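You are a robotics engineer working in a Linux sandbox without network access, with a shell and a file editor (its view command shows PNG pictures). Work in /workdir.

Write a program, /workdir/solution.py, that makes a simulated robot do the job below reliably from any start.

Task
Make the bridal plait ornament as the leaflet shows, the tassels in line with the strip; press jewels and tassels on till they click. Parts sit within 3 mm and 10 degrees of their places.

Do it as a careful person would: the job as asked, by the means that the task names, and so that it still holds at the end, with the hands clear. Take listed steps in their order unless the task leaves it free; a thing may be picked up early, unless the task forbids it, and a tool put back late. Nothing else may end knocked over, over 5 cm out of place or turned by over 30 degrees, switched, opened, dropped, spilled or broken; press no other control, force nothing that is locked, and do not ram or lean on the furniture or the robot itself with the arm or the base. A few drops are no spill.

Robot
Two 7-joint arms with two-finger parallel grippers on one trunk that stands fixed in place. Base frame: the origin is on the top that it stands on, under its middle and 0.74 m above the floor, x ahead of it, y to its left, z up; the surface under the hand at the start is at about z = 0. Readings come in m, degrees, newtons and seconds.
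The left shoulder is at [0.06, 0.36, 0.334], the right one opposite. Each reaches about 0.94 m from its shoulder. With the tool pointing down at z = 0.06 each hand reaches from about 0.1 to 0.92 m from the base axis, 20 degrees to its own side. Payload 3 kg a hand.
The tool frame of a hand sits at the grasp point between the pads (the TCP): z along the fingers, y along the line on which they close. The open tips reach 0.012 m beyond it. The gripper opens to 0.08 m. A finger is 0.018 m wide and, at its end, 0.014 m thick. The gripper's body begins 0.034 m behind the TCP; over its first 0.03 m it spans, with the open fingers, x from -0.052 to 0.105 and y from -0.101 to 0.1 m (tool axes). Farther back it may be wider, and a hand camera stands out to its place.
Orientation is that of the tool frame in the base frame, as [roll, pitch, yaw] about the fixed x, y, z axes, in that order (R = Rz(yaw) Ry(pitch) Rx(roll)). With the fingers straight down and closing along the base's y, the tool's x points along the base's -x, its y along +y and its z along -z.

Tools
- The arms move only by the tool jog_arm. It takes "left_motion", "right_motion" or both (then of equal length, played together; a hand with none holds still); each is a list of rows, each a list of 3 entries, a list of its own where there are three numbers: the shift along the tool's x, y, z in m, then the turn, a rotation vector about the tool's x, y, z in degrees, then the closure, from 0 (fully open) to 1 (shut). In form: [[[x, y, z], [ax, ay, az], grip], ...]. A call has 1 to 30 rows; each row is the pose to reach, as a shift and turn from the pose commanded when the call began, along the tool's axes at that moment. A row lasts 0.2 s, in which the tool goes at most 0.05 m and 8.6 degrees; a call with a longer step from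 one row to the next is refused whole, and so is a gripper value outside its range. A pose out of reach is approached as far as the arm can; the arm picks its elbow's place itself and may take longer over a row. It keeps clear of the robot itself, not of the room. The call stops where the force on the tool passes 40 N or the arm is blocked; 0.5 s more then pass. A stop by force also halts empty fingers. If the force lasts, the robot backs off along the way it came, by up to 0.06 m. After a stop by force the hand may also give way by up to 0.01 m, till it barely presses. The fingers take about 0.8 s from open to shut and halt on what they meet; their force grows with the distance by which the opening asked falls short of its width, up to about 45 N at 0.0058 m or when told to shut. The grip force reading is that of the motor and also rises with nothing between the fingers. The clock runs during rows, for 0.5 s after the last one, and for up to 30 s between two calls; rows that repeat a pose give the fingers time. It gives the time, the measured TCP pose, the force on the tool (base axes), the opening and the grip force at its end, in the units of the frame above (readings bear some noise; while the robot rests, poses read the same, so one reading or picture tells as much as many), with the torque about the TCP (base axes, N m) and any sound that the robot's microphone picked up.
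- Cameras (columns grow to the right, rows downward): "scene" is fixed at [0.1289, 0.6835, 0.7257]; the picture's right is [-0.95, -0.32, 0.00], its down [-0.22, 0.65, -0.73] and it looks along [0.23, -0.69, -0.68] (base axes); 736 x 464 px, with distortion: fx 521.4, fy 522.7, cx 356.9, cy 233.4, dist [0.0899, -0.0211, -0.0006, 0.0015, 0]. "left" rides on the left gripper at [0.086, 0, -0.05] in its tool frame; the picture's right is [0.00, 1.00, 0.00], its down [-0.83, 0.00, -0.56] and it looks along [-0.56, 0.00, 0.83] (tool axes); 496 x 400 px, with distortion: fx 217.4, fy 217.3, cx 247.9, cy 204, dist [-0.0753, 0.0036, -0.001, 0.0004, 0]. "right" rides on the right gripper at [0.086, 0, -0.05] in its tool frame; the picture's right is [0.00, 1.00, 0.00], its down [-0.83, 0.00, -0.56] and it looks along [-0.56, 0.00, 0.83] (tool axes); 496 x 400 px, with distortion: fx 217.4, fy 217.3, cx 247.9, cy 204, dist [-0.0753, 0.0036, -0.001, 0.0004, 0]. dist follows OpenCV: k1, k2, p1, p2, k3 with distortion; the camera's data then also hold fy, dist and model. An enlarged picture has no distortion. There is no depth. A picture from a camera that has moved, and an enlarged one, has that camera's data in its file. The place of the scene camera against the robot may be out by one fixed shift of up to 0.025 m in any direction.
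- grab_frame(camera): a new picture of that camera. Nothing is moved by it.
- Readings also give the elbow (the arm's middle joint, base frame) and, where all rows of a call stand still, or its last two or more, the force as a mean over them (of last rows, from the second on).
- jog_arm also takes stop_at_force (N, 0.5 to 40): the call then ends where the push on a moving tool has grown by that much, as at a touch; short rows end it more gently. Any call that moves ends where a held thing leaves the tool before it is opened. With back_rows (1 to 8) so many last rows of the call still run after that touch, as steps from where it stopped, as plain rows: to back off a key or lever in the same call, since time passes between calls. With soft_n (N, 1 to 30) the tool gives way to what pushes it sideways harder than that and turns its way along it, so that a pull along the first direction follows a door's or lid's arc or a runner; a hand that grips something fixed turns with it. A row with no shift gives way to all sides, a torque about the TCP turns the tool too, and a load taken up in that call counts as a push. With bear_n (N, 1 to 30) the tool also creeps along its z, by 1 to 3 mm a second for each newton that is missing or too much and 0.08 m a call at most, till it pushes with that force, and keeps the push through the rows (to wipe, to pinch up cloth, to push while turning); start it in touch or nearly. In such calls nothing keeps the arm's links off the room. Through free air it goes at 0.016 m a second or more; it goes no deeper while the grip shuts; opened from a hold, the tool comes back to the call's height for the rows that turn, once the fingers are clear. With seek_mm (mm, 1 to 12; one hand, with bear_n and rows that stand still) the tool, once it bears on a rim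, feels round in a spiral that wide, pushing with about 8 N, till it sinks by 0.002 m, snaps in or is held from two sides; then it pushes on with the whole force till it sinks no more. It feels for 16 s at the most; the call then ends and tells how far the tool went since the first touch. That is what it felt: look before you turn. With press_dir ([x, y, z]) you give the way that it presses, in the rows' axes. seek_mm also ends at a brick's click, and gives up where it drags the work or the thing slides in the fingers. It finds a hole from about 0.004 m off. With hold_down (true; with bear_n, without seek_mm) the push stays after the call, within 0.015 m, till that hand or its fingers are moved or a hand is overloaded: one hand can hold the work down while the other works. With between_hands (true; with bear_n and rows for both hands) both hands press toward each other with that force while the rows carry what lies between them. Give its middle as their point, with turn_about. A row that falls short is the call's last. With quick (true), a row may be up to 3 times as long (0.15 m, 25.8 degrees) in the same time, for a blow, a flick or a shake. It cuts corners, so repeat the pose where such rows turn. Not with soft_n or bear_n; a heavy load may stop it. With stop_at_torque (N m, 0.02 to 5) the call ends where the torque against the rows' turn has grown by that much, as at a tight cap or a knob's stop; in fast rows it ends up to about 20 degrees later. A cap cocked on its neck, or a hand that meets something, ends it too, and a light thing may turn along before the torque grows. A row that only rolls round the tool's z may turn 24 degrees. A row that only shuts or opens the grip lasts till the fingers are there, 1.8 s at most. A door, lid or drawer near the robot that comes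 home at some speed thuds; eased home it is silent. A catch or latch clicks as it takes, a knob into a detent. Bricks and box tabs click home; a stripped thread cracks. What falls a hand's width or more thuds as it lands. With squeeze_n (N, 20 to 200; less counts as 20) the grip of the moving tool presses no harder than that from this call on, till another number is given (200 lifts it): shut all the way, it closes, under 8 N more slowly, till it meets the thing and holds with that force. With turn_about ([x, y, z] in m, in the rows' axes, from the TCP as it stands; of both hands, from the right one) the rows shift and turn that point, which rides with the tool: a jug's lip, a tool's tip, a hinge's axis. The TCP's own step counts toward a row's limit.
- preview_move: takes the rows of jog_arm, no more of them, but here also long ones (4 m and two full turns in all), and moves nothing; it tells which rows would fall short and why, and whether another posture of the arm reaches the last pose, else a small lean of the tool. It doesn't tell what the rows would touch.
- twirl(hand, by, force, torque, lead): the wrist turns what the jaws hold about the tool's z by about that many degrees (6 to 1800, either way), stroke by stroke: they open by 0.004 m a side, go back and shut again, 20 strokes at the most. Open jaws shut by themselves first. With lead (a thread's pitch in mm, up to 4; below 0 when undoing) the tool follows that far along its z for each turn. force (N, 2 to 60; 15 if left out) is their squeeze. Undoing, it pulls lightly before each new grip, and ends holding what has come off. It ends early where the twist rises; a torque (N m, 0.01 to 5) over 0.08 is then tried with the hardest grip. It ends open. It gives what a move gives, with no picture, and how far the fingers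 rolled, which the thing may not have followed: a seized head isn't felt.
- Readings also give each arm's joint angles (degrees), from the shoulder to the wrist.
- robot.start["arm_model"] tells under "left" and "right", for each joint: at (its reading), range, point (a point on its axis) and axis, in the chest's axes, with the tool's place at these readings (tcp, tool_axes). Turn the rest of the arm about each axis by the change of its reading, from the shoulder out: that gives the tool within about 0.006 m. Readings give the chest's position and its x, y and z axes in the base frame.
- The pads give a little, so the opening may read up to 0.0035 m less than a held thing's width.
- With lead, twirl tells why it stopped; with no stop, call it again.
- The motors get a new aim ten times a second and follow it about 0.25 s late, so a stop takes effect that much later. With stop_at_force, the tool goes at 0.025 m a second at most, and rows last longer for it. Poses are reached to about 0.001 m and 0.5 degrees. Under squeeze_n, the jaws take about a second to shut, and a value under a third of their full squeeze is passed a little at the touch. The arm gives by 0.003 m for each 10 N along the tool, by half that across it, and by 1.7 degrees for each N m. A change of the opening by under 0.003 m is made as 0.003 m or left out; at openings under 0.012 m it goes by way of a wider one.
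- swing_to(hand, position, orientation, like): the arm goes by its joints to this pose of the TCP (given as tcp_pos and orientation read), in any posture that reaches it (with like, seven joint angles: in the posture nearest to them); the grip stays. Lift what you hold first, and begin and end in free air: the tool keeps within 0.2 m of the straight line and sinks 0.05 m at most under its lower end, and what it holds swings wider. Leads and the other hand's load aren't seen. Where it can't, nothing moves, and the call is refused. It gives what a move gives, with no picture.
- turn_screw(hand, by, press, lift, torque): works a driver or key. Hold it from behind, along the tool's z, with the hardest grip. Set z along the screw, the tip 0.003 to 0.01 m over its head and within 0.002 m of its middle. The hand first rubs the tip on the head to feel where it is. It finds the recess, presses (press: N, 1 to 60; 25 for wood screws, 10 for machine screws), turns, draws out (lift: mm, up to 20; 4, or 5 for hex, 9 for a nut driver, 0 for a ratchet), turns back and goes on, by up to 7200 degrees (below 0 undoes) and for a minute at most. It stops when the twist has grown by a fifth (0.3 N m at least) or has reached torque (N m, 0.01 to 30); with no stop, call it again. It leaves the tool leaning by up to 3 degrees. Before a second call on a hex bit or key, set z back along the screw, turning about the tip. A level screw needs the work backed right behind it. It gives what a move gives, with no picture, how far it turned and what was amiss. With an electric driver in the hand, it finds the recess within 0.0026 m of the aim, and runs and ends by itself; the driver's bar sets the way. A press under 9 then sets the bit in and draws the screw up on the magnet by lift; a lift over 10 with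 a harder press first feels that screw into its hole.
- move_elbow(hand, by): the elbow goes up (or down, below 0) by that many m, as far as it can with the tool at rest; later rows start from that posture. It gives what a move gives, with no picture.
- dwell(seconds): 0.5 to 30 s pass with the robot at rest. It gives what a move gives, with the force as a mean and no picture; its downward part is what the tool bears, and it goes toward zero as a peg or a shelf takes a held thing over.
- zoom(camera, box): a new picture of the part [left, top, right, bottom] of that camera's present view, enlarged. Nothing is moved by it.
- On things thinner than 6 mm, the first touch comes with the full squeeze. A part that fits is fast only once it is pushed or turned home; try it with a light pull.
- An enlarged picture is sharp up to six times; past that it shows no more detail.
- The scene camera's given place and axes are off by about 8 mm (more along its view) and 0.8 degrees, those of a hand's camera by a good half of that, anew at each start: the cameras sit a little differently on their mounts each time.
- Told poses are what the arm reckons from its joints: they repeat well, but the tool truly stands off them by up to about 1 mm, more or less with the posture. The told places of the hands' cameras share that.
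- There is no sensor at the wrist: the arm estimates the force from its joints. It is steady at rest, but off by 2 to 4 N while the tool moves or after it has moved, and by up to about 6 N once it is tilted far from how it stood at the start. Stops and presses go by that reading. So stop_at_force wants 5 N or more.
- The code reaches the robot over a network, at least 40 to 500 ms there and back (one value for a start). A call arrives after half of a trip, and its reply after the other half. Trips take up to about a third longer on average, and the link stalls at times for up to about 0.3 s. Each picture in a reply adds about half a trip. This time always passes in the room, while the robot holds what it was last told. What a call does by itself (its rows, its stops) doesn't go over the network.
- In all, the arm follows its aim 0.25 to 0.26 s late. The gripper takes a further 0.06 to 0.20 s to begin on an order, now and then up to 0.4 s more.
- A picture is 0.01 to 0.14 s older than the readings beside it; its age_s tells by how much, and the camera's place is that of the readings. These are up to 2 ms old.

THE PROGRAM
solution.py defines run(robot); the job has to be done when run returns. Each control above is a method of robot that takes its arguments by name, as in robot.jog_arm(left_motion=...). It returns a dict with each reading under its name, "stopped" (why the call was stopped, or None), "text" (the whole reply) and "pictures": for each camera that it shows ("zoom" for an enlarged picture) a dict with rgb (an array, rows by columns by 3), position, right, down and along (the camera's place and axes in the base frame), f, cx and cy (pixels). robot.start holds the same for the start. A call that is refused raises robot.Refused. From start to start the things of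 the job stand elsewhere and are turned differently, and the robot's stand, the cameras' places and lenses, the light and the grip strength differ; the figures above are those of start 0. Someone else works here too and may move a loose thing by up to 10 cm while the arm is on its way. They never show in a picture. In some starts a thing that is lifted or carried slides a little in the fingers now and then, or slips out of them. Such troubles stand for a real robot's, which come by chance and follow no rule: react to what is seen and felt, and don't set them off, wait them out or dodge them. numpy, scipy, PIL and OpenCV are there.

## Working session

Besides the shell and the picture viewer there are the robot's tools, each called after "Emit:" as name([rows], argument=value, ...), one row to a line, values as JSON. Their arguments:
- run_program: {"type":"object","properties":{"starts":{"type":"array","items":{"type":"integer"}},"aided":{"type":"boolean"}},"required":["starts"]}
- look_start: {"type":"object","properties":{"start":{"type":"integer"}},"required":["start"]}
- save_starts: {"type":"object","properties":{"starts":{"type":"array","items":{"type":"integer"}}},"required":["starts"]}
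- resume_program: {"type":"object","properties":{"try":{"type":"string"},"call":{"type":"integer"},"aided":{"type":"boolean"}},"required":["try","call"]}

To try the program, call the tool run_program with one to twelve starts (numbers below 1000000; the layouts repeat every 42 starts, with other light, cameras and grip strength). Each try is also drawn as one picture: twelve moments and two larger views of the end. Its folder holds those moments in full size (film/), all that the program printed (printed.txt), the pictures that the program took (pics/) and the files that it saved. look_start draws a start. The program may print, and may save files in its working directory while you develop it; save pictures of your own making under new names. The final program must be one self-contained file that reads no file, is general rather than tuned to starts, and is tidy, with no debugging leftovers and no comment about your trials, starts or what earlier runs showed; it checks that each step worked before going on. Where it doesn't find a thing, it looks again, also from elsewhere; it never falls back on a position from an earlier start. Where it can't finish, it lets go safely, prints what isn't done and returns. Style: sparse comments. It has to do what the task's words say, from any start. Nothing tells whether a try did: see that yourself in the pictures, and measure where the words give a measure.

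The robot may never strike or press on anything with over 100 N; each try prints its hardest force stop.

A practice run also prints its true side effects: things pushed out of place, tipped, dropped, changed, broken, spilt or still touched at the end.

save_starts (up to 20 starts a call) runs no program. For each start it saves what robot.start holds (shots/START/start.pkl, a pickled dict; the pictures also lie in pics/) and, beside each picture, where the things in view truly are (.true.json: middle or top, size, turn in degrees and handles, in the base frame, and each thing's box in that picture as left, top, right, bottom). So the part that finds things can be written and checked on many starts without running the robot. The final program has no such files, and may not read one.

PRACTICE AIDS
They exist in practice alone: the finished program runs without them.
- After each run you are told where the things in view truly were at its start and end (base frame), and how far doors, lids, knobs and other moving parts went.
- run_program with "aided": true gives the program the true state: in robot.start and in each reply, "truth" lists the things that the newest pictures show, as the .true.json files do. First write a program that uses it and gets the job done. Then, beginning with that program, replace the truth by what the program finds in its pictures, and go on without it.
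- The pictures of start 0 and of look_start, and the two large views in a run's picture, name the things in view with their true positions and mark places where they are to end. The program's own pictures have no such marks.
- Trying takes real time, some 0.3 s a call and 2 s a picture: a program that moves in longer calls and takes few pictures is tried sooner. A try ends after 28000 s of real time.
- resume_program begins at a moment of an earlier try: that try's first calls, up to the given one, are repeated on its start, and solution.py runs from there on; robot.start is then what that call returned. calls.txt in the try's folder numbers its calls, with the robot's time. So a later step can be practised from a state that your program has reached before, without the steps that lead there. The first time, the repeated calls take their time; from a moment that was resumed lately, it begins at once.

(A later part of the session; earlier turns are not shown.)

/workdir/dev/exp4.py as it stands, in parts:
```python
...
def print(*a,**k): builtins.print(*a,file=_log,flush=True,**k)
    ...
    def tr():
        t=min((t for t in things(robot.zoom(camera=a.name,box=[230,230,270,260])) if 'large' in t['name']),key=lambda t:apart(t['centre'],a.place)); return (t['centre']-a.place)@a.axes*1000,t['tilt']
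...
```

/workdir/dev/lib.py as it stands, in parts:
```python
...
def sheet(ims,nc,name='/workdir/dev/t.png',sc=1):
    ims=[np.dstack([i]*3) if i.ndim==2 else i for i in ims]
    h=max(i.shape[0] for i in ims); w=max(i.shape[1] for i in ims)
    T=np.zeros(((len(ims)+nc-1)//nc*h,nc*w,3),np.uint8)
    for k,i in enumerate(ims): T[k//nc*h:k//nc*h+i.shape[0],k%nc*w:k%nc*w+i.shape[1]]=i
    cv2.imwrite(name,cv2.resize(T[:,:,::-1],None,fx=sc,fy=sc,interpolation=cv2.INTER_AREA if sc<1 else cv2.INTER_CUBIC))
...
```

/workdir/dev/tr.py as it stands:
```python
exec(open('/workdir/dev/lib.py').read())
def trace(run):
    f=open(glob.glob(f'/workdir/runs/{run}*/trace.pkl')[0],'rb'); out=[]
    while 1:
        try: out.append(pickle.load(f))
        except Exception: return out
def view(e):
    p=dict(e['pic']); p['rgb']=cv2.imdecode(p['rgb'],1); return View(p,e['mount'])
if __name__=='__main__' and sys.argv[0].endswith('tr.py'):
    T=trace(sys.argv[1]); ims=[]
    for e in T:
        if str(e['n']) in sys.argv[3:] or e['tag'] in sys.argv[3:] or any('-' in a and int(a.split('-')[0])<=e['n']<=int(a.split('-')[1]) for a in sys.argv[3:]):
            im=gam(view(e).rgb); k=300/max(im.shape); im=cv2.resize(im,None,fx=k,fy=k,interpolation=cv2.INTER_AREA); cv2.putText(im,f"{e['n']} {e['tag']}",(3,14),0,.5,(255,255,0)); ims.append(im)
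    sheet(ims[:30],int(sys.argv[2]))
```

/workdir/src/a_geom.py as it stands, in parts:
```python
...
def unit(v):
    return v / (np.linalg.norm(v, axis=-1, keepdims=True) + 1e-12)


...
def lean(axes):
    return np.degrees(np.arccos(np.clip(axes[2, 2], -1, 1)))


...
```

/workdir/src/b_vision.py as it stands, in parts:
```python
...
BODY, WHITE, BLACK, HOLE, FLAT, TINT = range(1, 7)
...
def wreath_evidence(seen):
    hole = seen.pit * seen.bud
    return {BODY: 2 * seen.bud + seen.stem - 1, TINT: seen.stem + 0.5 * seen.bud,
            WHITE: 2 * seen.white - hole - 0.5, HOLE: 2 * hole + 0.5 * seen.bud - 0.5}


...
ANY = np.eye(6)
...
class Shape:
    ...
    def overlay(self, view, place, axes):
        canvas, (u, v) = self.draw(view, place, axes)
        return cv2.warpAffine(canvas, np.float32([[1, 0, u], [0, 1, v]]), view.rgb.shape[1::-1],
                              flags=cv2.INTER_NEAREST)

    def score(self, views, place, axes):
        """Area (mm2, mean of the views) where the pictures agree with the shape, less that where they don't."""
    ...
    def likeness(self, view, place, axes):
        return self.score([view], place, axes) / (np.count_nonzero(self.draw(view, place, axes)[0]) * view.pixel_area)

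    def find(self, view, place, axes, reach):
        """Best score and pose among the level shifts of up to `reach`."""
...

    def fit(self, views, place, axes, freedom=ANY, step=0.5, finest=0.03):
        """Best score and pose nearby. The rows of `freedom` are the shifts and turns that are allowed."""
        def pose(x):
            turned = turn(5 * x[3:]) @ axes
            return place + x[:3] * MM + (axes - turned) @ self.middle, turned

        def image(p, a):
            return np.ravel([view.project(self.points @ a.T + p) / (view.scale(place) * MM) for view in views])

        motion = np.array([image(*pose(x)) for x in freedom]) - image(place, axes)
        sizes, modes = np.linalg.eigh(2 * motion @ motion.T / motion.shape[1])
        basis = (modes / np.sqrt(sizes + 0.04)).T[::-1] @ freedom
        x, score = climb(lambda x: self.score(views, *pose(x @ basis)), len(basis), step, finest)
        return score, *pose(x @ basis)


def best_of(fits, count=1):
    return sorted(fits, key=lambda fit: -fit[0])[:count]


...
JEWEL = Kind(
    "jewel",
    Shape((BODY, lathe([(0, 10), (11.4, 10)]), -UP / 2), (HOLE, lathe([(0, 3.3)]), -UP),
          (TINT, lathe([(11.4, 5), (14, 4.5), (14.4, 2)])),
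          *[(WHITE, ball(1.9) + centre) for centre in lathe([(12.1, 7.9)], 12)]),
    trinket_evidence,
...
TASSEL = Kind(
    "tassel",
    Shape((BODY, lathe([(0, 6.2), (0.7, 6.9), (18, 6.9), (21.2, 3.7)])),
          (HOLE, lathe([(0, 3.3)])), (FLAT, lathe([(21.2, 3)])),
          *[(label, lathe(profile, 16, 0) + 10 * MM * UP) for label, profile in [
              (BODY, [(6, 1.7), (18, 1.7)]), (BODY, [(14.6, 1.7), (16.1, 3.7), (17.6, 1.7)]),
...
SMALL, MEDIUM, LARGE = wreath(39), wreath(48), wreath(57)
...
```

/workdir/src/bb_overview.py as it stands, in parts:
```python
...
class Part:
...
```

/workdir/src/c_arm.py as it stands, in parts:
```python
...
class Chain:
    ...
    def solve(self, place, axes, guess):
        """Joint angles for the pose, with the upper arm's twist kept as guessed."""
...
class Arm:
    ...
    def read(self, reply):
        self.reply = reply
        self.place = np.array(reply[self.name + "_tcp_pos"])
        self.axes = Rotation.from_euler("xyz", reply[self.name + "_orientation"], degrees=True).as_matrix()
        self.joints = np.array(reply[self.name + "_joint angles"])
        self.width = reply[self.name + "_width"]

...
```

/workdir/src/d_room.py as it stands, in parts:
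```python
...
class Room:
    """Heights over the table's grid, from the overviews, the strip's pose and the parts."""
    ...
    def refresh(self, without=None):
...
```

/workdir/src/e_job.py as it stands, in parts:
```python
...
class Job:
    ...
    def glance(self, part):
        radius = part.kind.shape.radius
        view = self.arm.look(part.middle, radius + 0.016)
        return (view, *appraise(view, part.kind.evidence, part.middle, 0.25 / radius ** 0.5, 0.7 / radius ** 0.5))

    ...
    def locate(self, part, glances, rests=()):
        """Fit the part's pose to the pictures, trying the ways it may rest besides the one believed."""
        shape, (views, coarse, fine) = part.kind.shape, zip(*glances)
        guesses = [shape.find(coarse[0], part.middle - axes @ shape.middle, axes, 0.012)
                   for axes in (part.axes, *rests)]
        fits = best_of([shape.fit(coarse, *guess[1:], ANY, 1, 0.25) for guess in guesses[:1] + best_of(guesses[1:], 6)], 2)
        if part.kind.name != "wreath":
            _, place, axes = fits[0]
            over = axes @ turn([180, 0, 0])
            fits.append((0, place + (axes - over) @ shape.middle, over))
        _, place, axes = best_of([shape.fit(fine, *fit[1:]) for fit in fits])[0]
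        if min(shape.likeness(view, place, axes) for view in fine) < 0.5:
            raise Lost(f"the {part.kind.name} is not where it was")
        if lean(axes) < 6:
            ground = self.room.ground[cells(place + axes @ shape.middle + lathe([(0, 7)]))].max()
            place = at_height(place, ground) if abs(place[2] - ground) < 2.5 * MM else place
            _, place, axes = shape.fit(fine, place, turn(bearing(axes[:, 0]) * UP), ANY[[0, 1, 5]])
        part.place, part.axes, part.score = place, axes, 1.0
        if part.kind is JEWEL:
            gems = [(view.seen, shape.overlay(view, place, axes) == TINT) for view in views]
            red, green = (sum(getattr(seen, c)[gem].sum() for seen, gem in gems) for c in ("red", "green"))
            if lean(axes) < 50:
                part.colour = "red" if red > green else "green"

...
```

Emit:
run_program(starts=[0,1,3], aided=true)

```text
start 0: the program ran to its end; ended at 310 s after 200 calls; force stops 0; side effects: none; picture: runs/024_start0/film.png
truly, at the start (base frame, m): large bud wreath middle [0.448, 0.087, 0.028], turned -90.0 degrees; large bud wreath middle [0.448, 0.342, 0.028], turned -59.0 degrees; medium bud wreath middle [0.448, -0.083, 0.028], turned -28.0 degrees; medium bud wreath middle [0.448, 0.257, 0.028], turned 3.0 degrees; small bud wreath middle [0.448, 0.002, 0.028], turned 34.0 degrees; small bud wreath middle [0.448, 0.172, 0.028], turned 65.0 degrees; jewel middle [0.355, -0.256, 0.019], turned -62.0 degrees; jewel middle [0.207, 0.26, 0.007], turned -75.0 degrees; jewel middle [0.229, -0.255, 0.019], turned -13.0 degrees; jewel middle [0.191, -0.032, 0.007], turned 76.0 degrees; jewel middle [0.254, 0.207, 0.019], turned -42.0 degrees; jewel middle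 [0.312, -0.245, 0.019], turned -130.0 degrees; tassel middle [0.18, 0.176, 0.01], turned -147.0 degrees; tassel middle [0.342, 0.333, 0.022], turned 101.0 degrees; tassel middle [0.235, 0.085, 0.022], turned 80.0 degrees; plait ornament leaflet middle [0.613, 0.08, 0.133], turned -94.0 degrees
truly, at the end (base frame, m): large bud wreath middle [0.448, 0.087, 0.028], turned -94.0 degrees; large bud wreath middle [0.377, 0.221, 0.021], turned -93.0 degrees; medium bud wreath middle [0.448, -0.083, 0.028], turned -28.0 degrees; medium bud wreath middle [0.448, 0.257, 0.028], turned 3.0 degrees; small bud wreath middle [0.448, 0.002, 0.028], turned 34.0 degrees; small bud wreath middle [0.448, 0.172, 0.028], turned 65.0 degrees; jewel middle [0.355, -0.256, 0.019], turned -62.0 degrees; jewel middle [0.207, 0.26, 0.007], turned -75.0 degrees; jewel middle [0.229, -0.255, 0.019], turned -13.0 degrees; jewel middle [0.191, -0.032, 0.007], turned 76.0 degrees; jewel middle [0.254, 0.207, 0.019], turned -42.0 degrees; jewel middle [0.312, -0.245, 0.019], turned -130.0 degrees; tassel middle [0.18, 0.176, 0.01], turned -147.0 degrees; tassel middle [0.343, 0.333, 0.022], turned 101.0 degrees; tassel middle [0.235, 0.085, 0.022], turned 80.0 degrees; plait strip middle [0.353, 0.01, 0.025], turned -90.0 degrees

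start 1: the program ran to its end; ended at 152 s after 89 calls; force stops 0; side effects: none; picture: runs/024_start1/film.png
truly, at the start (base frame, m): large bud wreath middle [0.448, 0.087, 0.028], turned -90.0 degrees; large bud wreath middle [0.448, 0.342, 0.028], turned -59.0 degrees; medium bud wreath middle [0.448, -0.083, 0.028], turned -28.0 degrees; medium bud wreath middle [0.448, 0.257, 0.028], turned 3.0 degrees; small bud wreath middle [0.448, 0.002, 0.028], turned 34.0 degrees; small bud wreath middle [0.448, 0.172, 0.028], turned 65.0 degrees; jewel middle [0.272, -0.252, 0.019], turned -52.0 degrees; jewel middle [0.226, 0.174, 0.019], turned 157.0 degrees; jewel middle [0.185, -0.261, 0.007], turned -36.0 degrees; jewel middle [0.392, -0.232, 0.019], turned -170.0 degrees; jewel middle [0.458, -0.142, 0.019], turned 14.0 degrees; jewel middle [0.255, 0.1, 0.019], turned -157.0 degrees; tassel middle [0.32, 0.317, 0.022], turned -156.0 degrees; tassel middle [0.363, 0.266, 0.022], turned 178.0 degrees; tassel middle [0.322, 0.365, 0.022], turned 180.0 degrees; plait ornament leaflet middle [0.617, 0.052, 0.133], turned -91.0 degrees
truly, at the end (base frame, m): large bud wreath middle [0.448, 0.087, 0.028], turned -94.0 degrees; large bud wreath middle [0.448, 0.342, 0.028], turned -63.0 degrees; medium bud wreath middle [0.448, -0.083, 0.028], turned -28.0 degrees; medium bud wreath middle [0.448, 0.257, 0.028], turned 3.0 degrees; small bud wreath middle [0.448, 0.002, 0.028], turned 34.0 degrees; small bud wreath middle [0.448, 0.172, 0.028], turned 65.0 degrees; jewel middle [0.272, -0.252, 0.019], turned -52.0 degrees; jewel middle [0.226, 0.174, 0.019], turned 157.0 degrees; jewel middle [0.185, -0.261, 0.007], turned -36.0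 degrees; jewel middle [0.392, -0.232, 0.019], turned -170.0 degrees; jewel middle [0.458, -0.142, 0.019], turned 14.0 degrees; tassel middle [0.32, 0.317, 0.022], turned -156.0 degrees; tassel middle [0.363, 0.266, 0.022], turned 178.0 degrees; tassel middle [0.322, 0.365, 0.022], turned -180.0 degrees; plait strip middle [0.353, 0.01, 0.025], turned -90.0 degrees; plait board middle [0.353, 0.072, 0.013], turned -90.0 degrees

start 3: the program ran to its end; ended at 377 s after 229 calls; force stops 0; side effects: none; picture: runs/024_start3/film.png
truly, at the start (base frame, m): large bud wreath middle [0.448, 0.087, 0.028], turned -90.0 degrees; large bud wreath middle [0.448, 0.342, 0.028], turned -59.0 degrees; medium bud wreath middle [0.448, -0.083, 0.028], turned -28.0 degrees; medium bud wreath middle [0.448, 0.257, 0.028], turned 3.0 degrees; small bud wreath middle [0.448, 0.002, 0.028], turned 34.0 degrees; small bud wreath middle [0.448, 0.172, 0.028], turned 65.0 degrees; jewel middle [0.194, 0.221, 0.007], turned -22.0 degrees; jewel middle [0.247, 0.187, 0.019], turned -95.0 degrees; jewel middle [0.178, -0.147, 0.007], turned -78.0 degrees; jewel middle [0.189, -0.093, 0.007], turned 29.0 degrees; jewel middle [0.259, 0.312, 0.019], turned 43.0 degrees; jewel middle [0.203, -0.018, 0.007], turned 28.0 degrees; tassel middle [0.313, 0.253, 0.022], turned 15.0 degrees; tassel middle [0.349, 0.436, 0.01], turned 172.0 degrees; tassel middle [0.165, 0.114, 0.01], turned 90.0 degrees; plait ornament leaflet middle [0.619, 0.071, 0.133], turned -87.0 degrees
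truly, at the end (base frame, m): large bud wreath middle [0.347, -0.059, 0.033], turned -53.0 degrees; large bud wreath middle [0.448, 0.342, 0.028], turned -65.0 degrees; medium bud wreath middle [0.448, -0.083, 0.028], turned -28.0 degrees; medium bud wreath middle [0.448, 0.257, 0.028], turned 3.0 degrees; small bud wreath middle [0.448, 0.002, 0.028], turned 34.0 degrees; small bud wreath middle [0.448, 0.172, 0.028], turned 65.0 degrees; jewel middle [0.194, 0.221, 0.007], turned -22.0 degrees; jewel middle [0.247, 0.187, 0.019], turned -95.0 degrees; jewel middle [0.178, -0.147, 0.007], turned -78.0 degrees; jewel middle [0.189, -0.093, 0.007], turned 29.0 degrees; jewel middle [0.259, 0.312, 0.019], turned 43.0 degrees; jewel middle [0.203, -0.018, 0.007], turned 28.0 degrees; tassel middle [0.376, 0.282, 0.022], turned 15.0 degrees; tassel middle [0.349, 0.436, 0.01], turned 172.0 degrees; tassel middle [0.165, 0.114, 0.01], turned 90.0 degrees; plait strip middle [0.353, 0.01, 0.025], turned -90.0 degrees
```

```bash
cd /workdir; for f in runs/024*/log.txt; do echo $f $(wc -l < $f); head -4 $f; echo ...; grep -n -E '\| !' $f; done | cut -c1-170
```

```text
runs/024_start0/log.txt 19
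0.048 !43.5/F26.4 !48.1/F1.5 |  48.1/F1.9 |  48.1/F1.8 |  48.1/F1.6 | [-0.1 -0.5  3.7] 0
0.048 !47.3/F3.7 46.9/F1.6 |  47.1/F1.2 |  47.1/F2.2 |  47.1/F1.5 | [ 0.5 -0.7  3.2] 0
0.054 !52.5/F1.0 52.5/F1.3 |  52.5/F0.7 |  52.5/F0.7 |  52.5/F0.3 | [ 0.5 -0.6  3.4] 0
0.05 !47.6/F2.7 49.3/F1.2 |  49.3/F1.5 |  49.3/F1.3 |  49.3/F0.8 | [-0.4 -0.1  3. ] 0
...
13:0.048 !42.7/F23.0 48.5/F2.0 |  51.3/F1.6 | !2  47.6/F1.3 |  47.6/F1.9 | [-0.9 -0.5  3.2] 0
19:0.054 54.2/F1.2 54.2/F1.3 |  54.2/F1.1 |  54.2/F1.3 | !4  53.9/F0.2 | [ -8.8 -44.2  51.3] 9
runs/024_start1/log.txt 8
0.054 !52.7/F0.4 52.7/F0.3 |  52.9/F1.1 |  52.9/F0.2 |  52.7/F0.8 | [0.3 0.1 3.3] 0
0.05 !48.8/F2.2 48.6/F0.7 |  48.6/F1.4 |  48.6/F1.1 |  48.6/F0.9 | [-0.8 -0.6  2.9] 0
0.048 !47.9/F1.3 47.9/F1.2 |  47.9/F1.6 |  47.9/F1.4 |  47.9/F1.2 | [ 0.5 -0.5  2.8] 0
0.048 !41.7/F17.1 47.8/F1.5 |  47.8/F1.2 |  47.8/F1.0 |  47.8/F1.0 | [-0.1  0.3  3. ] 0
...
runs/024_start3/log.txt 22
0.054 54.2/F0.8 54.2/F0.6 |  54.2/F0.6 |  54.2/F0.4 |  54.2/F0.7 | [-0.3 -0.1  3.2] 0
0.048 48.7/F1.9 48.5/F1.4 |  48.5/F1.6 |  48.5/F1.4 |  48.5/F0.9 | [ 0.1 -0.6  3.4] 0
0.05 49.9/F2.2 !49.9/F1.4 |  49.9/F0.8 |  49.9/F1.3 |  49.9/F1.6 | [-0.  -0.3  3.4] 0
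0.05 50.4/F2.3 50.2/F1.1 |  50.2/F1.1 |  51.6/F5.9 | !1  49.9/F0.0 | [ 2.5  3.3 39.3] 22
...
4:0.05 50.4/F2.3 50.2/F1.1 |  50.2/F1.1 |  51.6/F5.9 | !1  49.9/F0.0 | [ 2.5  3.3 39.3] 22
15:0.052 52.3/F1.4 52.3/F1.5 | !3  52.1/F1.1 |  52.1/F0.0 |  52.1/F1.2 | [-0.1 -0.1  3.3] 0
```

```bash
cd /workdir; for f in runs/024*/log.txt; do echo $f; tail -n +5 $f; done | tr -d '|' | tr -s ' '| cut -c1-170
```

```text
runs/024_start0/log.txt
0.05 !42.2/F8.3 50.0/F1.0 50.0/F1.1 50.0/F1.1 50.0/F0.7 [ 0.3 -0.3 3.4] 0
0.05 !48.5/F2.2 48.6/F3.2 48.5/F2.4 48.5/F2.7 48.6/F2.9 [-0.4 -0.5 6. ] 0
0.054 !52.5/F0.4 52.7/F1.1 52.7/F1.0 52.5/F1.1 52.7/F1.1 [ 0.1 -0.2 3. ] 0
0.052 52.2/F1.6 52.4/F2.9 52.4/F2.7 52.4/F2.8 52.2/F2.3 [ 0.1 -0.3 4.7] 0
0.052 !50.5/F3.4 50.5/F1.3 50.7/F2.7 50.5/F2.2 50.7/F2.7 [0.3 0.2 6.7] 0
0.052 !44.0/F7.9 52.2/F1.4 52.2/F1.1 52.2/F1.5 52.2/F1.4 [ 0.1 -0.2 3.8] 1
0.048 !41.5/F14.7 !45.4/F3.8 47.4/F2.2 47.4/F1.6 47.4/F1.8 [ 0.3 -0.1 3.5] 0
0.048 !45.9/F3.6 45.4/F2.2 47.9/F0.0 47.9/F0.1 47.9/F0.0 [ 0.6 0.3 18.3] 0
0.048 !42.7/F23.0 48.5/F2.0 51.3/F1.6 !2 47.6/F1.3 47.6/F1.9 [-0.9 -0.5 3.2] 0
0.048 48.1/F2.6 !47.9/F2.3 47.9/F2.6 48.1/F2.2 47.9/F1.1 [-0. -0.2 2.7] 0
0.05 !48.3/F1.7 48.3/F1.6 48.3/F1.5 48.3/F1.3 48.3/F1.9 [-0.3 -0.3 2.8] 0
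0.048 47.9/F2.0 !47.9/F1.2 47.9/F1.4 47.9/F1.7 47.9/F1.7 [-0.4 -0.2 4.2] 0
0.052 52.0/F1.0 !52.0/F1.0 52.0/F0.2 52.0/F0.6 52.0/F0.9 [-0.1 -0.3 3.4] 0
0.052 !45.2/F3.2 52.2/F0.1 52.2/F2.4 51.9/F0.7 51.9/F1.5 [-0.8 -0.6 8.4] 0
0.054 54.2/F1.2 54.2/F1.3 54.2/F1.1 54.2/F1.3 !4 53.9/F0.2 [ -8.8 -44.2 51.3] 9
runs/024_start1/log.txt
0.054 54.1/F0.8 54.2/F1.5 54.2/F2.6 54.2/F1.7 54.2/F2.4 [-0.2 -0.2 2.6] 0
0.05 !47.8/F1.7 50.3/F0.0 49.5/F0.0 49.5/F0.1 49.5/F0.1 [ 0.2 -0.1 18.2] 0
0.05 !42.3/F8.5 50.3/F0.9 50.3/F0.7 50.3/F0.8 50.3/F0.4 [-0.5 0.1 3. ] 0
0.048 !45.2/F2.6 48.6/F2.7 48.5/F0.1 48.5/F0.1 48.5/F0.1 [ 0.6 -0.3 17.7] 0
runs/024_start3/log.txt
0.05 50.4/F2.0 50.4/F1.3 50.4/F1.8 50.4/F1.8 50.4/F0.8 [ 0. -0.1 4.2] 0
0.048 49.0/F2.2 !48.2/F2.4 48.0/F1.6 48.0/F1.1 48.0/F1.5 [-0.6 0.2 3.3] 1
0.054 54.2/F1.0 54.5/F1.7 54.2/F1.1 54.5/F0.6 54.5/F0.7 [ 0.4 -0.3 10.2] 0
0.05 !49.9/F0.7 49.9/F2.0 49.9/F1.5 49.9/F1.2 49.9/F1.0 [-1. -0.2 3.5] 0
0.05 50.4/F2.4 50.2/F0.8 50.2/F1.2 50.4/F1.5 50.2/F1.1 [0.7 0.4 3.5] 0
0.05 50.6/F2.2 50.6/F2.2 50.4/F1.0 50.4/F0.8 50.4/F0.8 [-0.1 0.9 2.9] 0
0.054 52.8/F2.1 52.8/F2.4 52.6/F1.6 52.6/F0.8 52.6/F1.5 [-0.2 0.2 3.9] 0
0.054 !54.0/F1.2 54.0/F0.7 54.0/F0.5 54.0/F0.4 54.0/F0.0 [-0.6 -0. 3.9] 1
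0.052 52.6/F2.1 52.6/F2.2 52.3/F1.3 52.3/F1.4 52.3/F1.0 [-0.3 0.7 3.5] 0
0.052 51.4/F3.8 !50.6/F1.0 50.6/F0.9 50.6/F1.1 50.6/F1.5 [0. 0.7 3.3] 0
0.052 52.3/F1.4 52.3/F1.5 !3 52.1/F1.1 52.1/F0.0 52.1/F1.2 [-0.1 -0.1 3.3] 0
0.052 52.3/F1.2 52.3/F1.1 52.3/F0.9 52.3/F0.7 52.3/F1.1 [-1. 0.1 2.8] 0
0.048 48.7/F2.2 !48.0/F2.0 48.0/F1.6 48.0/F1.2 48.0/F1.3 [0.4 0.7 3.4] 0
0.054 54.5/F1.3 54.5/F1.6 54.5/F1.1 54.5/F1.3 54.5/F0.9 [0.2 0.7 3.9] 0
0.052 !50.6/F1.4 50.6/F0.6 50.6/F1.2 50.6/F0.8 50.6/F1.6 [-0.2 0.2 3.2] 0
0.048 48.2/F1.9 48.2/F2.7 48.2/F2.2 48.2/F1.8 48.2/F1.7 [-0.5 0.4 2.5] 0
0.05 50.4/F1.7 50.4/F2.2 50.4/F1.6 50.4/F1.3 50.2/F0.5 [0.2 0.5 3.5] 0
0.054 51.4/F3.7 54.5/F0.2 54.0/F0.0 54.0/F0.1 54.0/F0.0 [-0.4 -0.5 18.2] 0
```

```bash
cd /workdir
cat > dev/loc.py <<'E'
exec(open('/workdir/dev/tr.py').read())
def kind_of(e): return min((k for k in (JEWEL,TASSEL,SMALL,MEDIUM,LARGE) if k.name==e['part'][0]),key=lambda k:abs(k.shape.radius-e['part'][1]))
def job_for(e):
    J=Job.__new__(Job); J.room=Room([]); J.room.origin,J.room.heading=e['strip']; J.room.tall=np.zeros(GRID,np.float32); J.room.refresh(); return J
def pairs(run):
    T=trace(run)
    return [(a,b) for a,b in zip(T,T[1:]) if a['tag']==b['tag']=='inspect' and b['n']==a['n']+2]
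def relocate(es):
    e=es[0]; k=kind_of(e); J=job_for(e); P=Part(k,None,e['part'][2]+e['part'][3]@k.shape.middle,e['part'][3],1); G=[]
    for x in es: J.arm=SimpleNamespace(look=lambda *a:view(x)); G.append(J.glance(P))
    try: J.locate(P,G,k.rests); lost=''
    except Lost: lost='LOST'
    return P,G,lost
if sys.argv[0].endswith('loc.py'):
    ims=[]
    for run in sys.argv[1].split(','):
      for es in pairs(run):
        e=es[0]
        if e['part'][0]!=sys.argv[2] or (sys.argv[3:] and str(e['n']) not in sys.argv[3:]): continue
        t0=time.time(); P,G,lost=relocate(es)
        t=min((t for t in e['truth'] if P.kind.name in t['name']),key=lambda t:np.linalg.norm(t['centre']-P.middle),default=dict(centre=np.zeros(3),tilt=0))
        print(run,e['n'],lost,((t['centre']-P.middle)*1000).round(1),f"lean {lean(P.axes):.0f}/{t['tilt']}",[round(float(P.kind.shape.likeness(g[2],P.place,P.axes)),2) for g in G],f"{time.time()-t0:.1f}s")
        for g in G:
            im=overlay(g[0],P.kind.shape,P.place,P.axes); k=300/max(im.shape); ims.append(cv2.resize(im,None,fx=k,fy=k,interpolation=cv2.INTER_AREA))
            if len(sys.argv)>3: ims.append(cv2.resize(np.uint8(np.clip(g[2].evidence[...,[BODY,TINT,HOLE]]*100+128,0,255)),ims[-1].shape[1::-1]))
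    sheet(ims[:24],4 if len(sys.argv)>3 else 6)
E
sed -i 's/        bud=ramp(warm, -0.45, -0.2),\n//' src/b_vision.py
python - <<'E'
s=open('/workdir/src/b_vision.py').read()
s=s.replace("""    hole = seen.pit * seen.bud
    return {BODY: 2 * seen.bud + seen.stem - 1, TINT: seen.stem + 0.5 * seen.bud,
            WHITE: 2 * seen.white - hole - 0.5, HOLE: 2 * hole + 0.5 * seen.bud - 0.5}""","""    bud, hole = np.maximum.reduce([seen.pale, seen.orange, seen.pink]), seen.pit * seen.bud
    return {BODY: 2 * bud + seen.stem - 1, TINT: seen.stem + 0.5 * bud,
            WHITE: 2 * seen.white - hole - 0.5, HOLE: 2 * hole + 0.5 * seen.bud - 0.5}""")
open('/workdir/src/b_vision.py','w').write(s)
E
python dev/loc.py 018 wreath
```

```text
018 94  [ 0.5  0.  -0. ] lean 0/0 [0.79, 0.71] 0.6s
018 113  [ 0.9  0.6 -0. ] lean 0/0 [0.86, 0.75] 0.5s
018 118  [ 0.8 -0.1 -0. ] lean 0/0 [0.86, 0.82] 0.3s
018 139  [ 0.4  0.  -0. ] lean 0/0 [0.89, 0.81] 0.4s
018 144  [ 0.8 -0.1 -0. ] lean 0/0 [0.84, 0.75] 0.4s
018 165  [ 0.8 -0.3 -0. ] lean 0/0 [0.88, 0.82] 0.3s
018 171  [ 1.  -0.3 -1.2] lean 6/0 [0.85, 0.8] 0.4s
018 192  [ 0.3 -0.2 -0. ] lean 0/0 [0.89, 0.85] 0.3s
018 203  [-0.1 -0.2 -0. ] lean 0/0 [0.76, 0.74] 0.4s
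018 213  [-0.3 -0.2 -0. ] lean 0/0 [0.76, 0.74] 0.3s
018 233  [-0.1  0.1 -0. ] lean 0/0 [0.83, 0.78] 0.4s
018 238  [ 0.1 -0.3 -0. ] lean 0/0 [0.64, 0.8] 0.4s
018 249  [-0.3 -0.1 -0. ] lean 0/0 [0.84, 0.82] 0.4s
018 268  [ 0.2 -0.5 -0. ] lean 0/0 [0.87, 0.82] 0.5s
018 290  [-0.5 -0.4 -0. ] lean 0/0 [0.86, 0.82] 0.4s
018 309  [-0.7 -0.5 -0. ] lean 0/0 [0.87, 0.82] 0.7s
018 328  [-0.5 -0.  -0. ] lean 0/0 [0.86, 0.83] 0.7s
018 348  [-0.7 -0.4 -0. ] lean 0/0 [0.87, 0.82] 0.7s
018 368  [-0.6 -0.2 -0. ] lean 0/0 [0.86, 0.83] 0.7s
018 378  [ 0.3 -0.3 -0. ] lean 0/0 [0.87, 0.82] 0.7s
018 397  [-2.5 -0.4  1.4] lean 43/8 [0.72, 0.52] 0.6s
018 412  [-1.7  0.5  1. ] lean 33/8 [0.62, 0.6] 0.6s
018 424  [-2.1  0.5  0.2] lean 32/5 [0.53, 0.73] 0.5s
```

```bash
cd /workdir; python - <<'E'
s=open('/workdir/src/b_vision.py').read()
s=s.replace('''    def fit(self, views, place, axes, freedom''','''    def triangulate(self, views, place, axes, reach):
        """Score and pose where the lines of sight to the best match in each view meet."""
        middles = [self.find(view, place, axes, reach)[1] + axes @ self.middle for view in views]
        across = [np.eye(3) - 0.999 * np.outer(*[unit(middle - view.place)] * 2) for view, middle in zip(views, middles)]
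        place = np.linalg.solve(sum(across), sum(map(np.dot, across, middles))) - axes @ self.middle
        return self.score(views, place, axes), place, axes

    def fit(self, views, place, axes, freedom''')
open('/workdir/src/b_vision.py','w').write(s)
s=open('/workdir/src/e_job.py').read()
s=s.replace('''        fits = best_of([shape.fit(coarse, *guess[1:], ANY, 1, 0.25) for guess in guesses[:1] + best_of(guesses[1:], 6)], 2)
''','''        guesses = guesses[:2] + best_of(guesses[2:], 5)
        guesses += best_of([shape.triangulate(coarse, *guess[1:], 0.02) for guess in guesses], 3)
        fits = best_of([shape.fit(coarse, *guess[1:], ANY, 1, 0.25) for guess in guesses], 2)
''')
open('/workdir/src/e_job.py','w').write(s)
E
python dev/loc.py 018 wreath 171 397 412 424
```

```text
018 171  [ 1.  -0.3 -1.2] lean 6/0 [0.85, 0.8] 0.5s
018 397  [-2.5 -0.4  1.4] lean 43/8 [0.72, 0.52] 0.4s
018 412  [-1.7  0.5  1. ] lean 33/8 [0.62, 0.6] 0.4s
018 424  [-2.2  0.7 -0.3] lean 33/5 [0.53, 0.74] 0.4s
```

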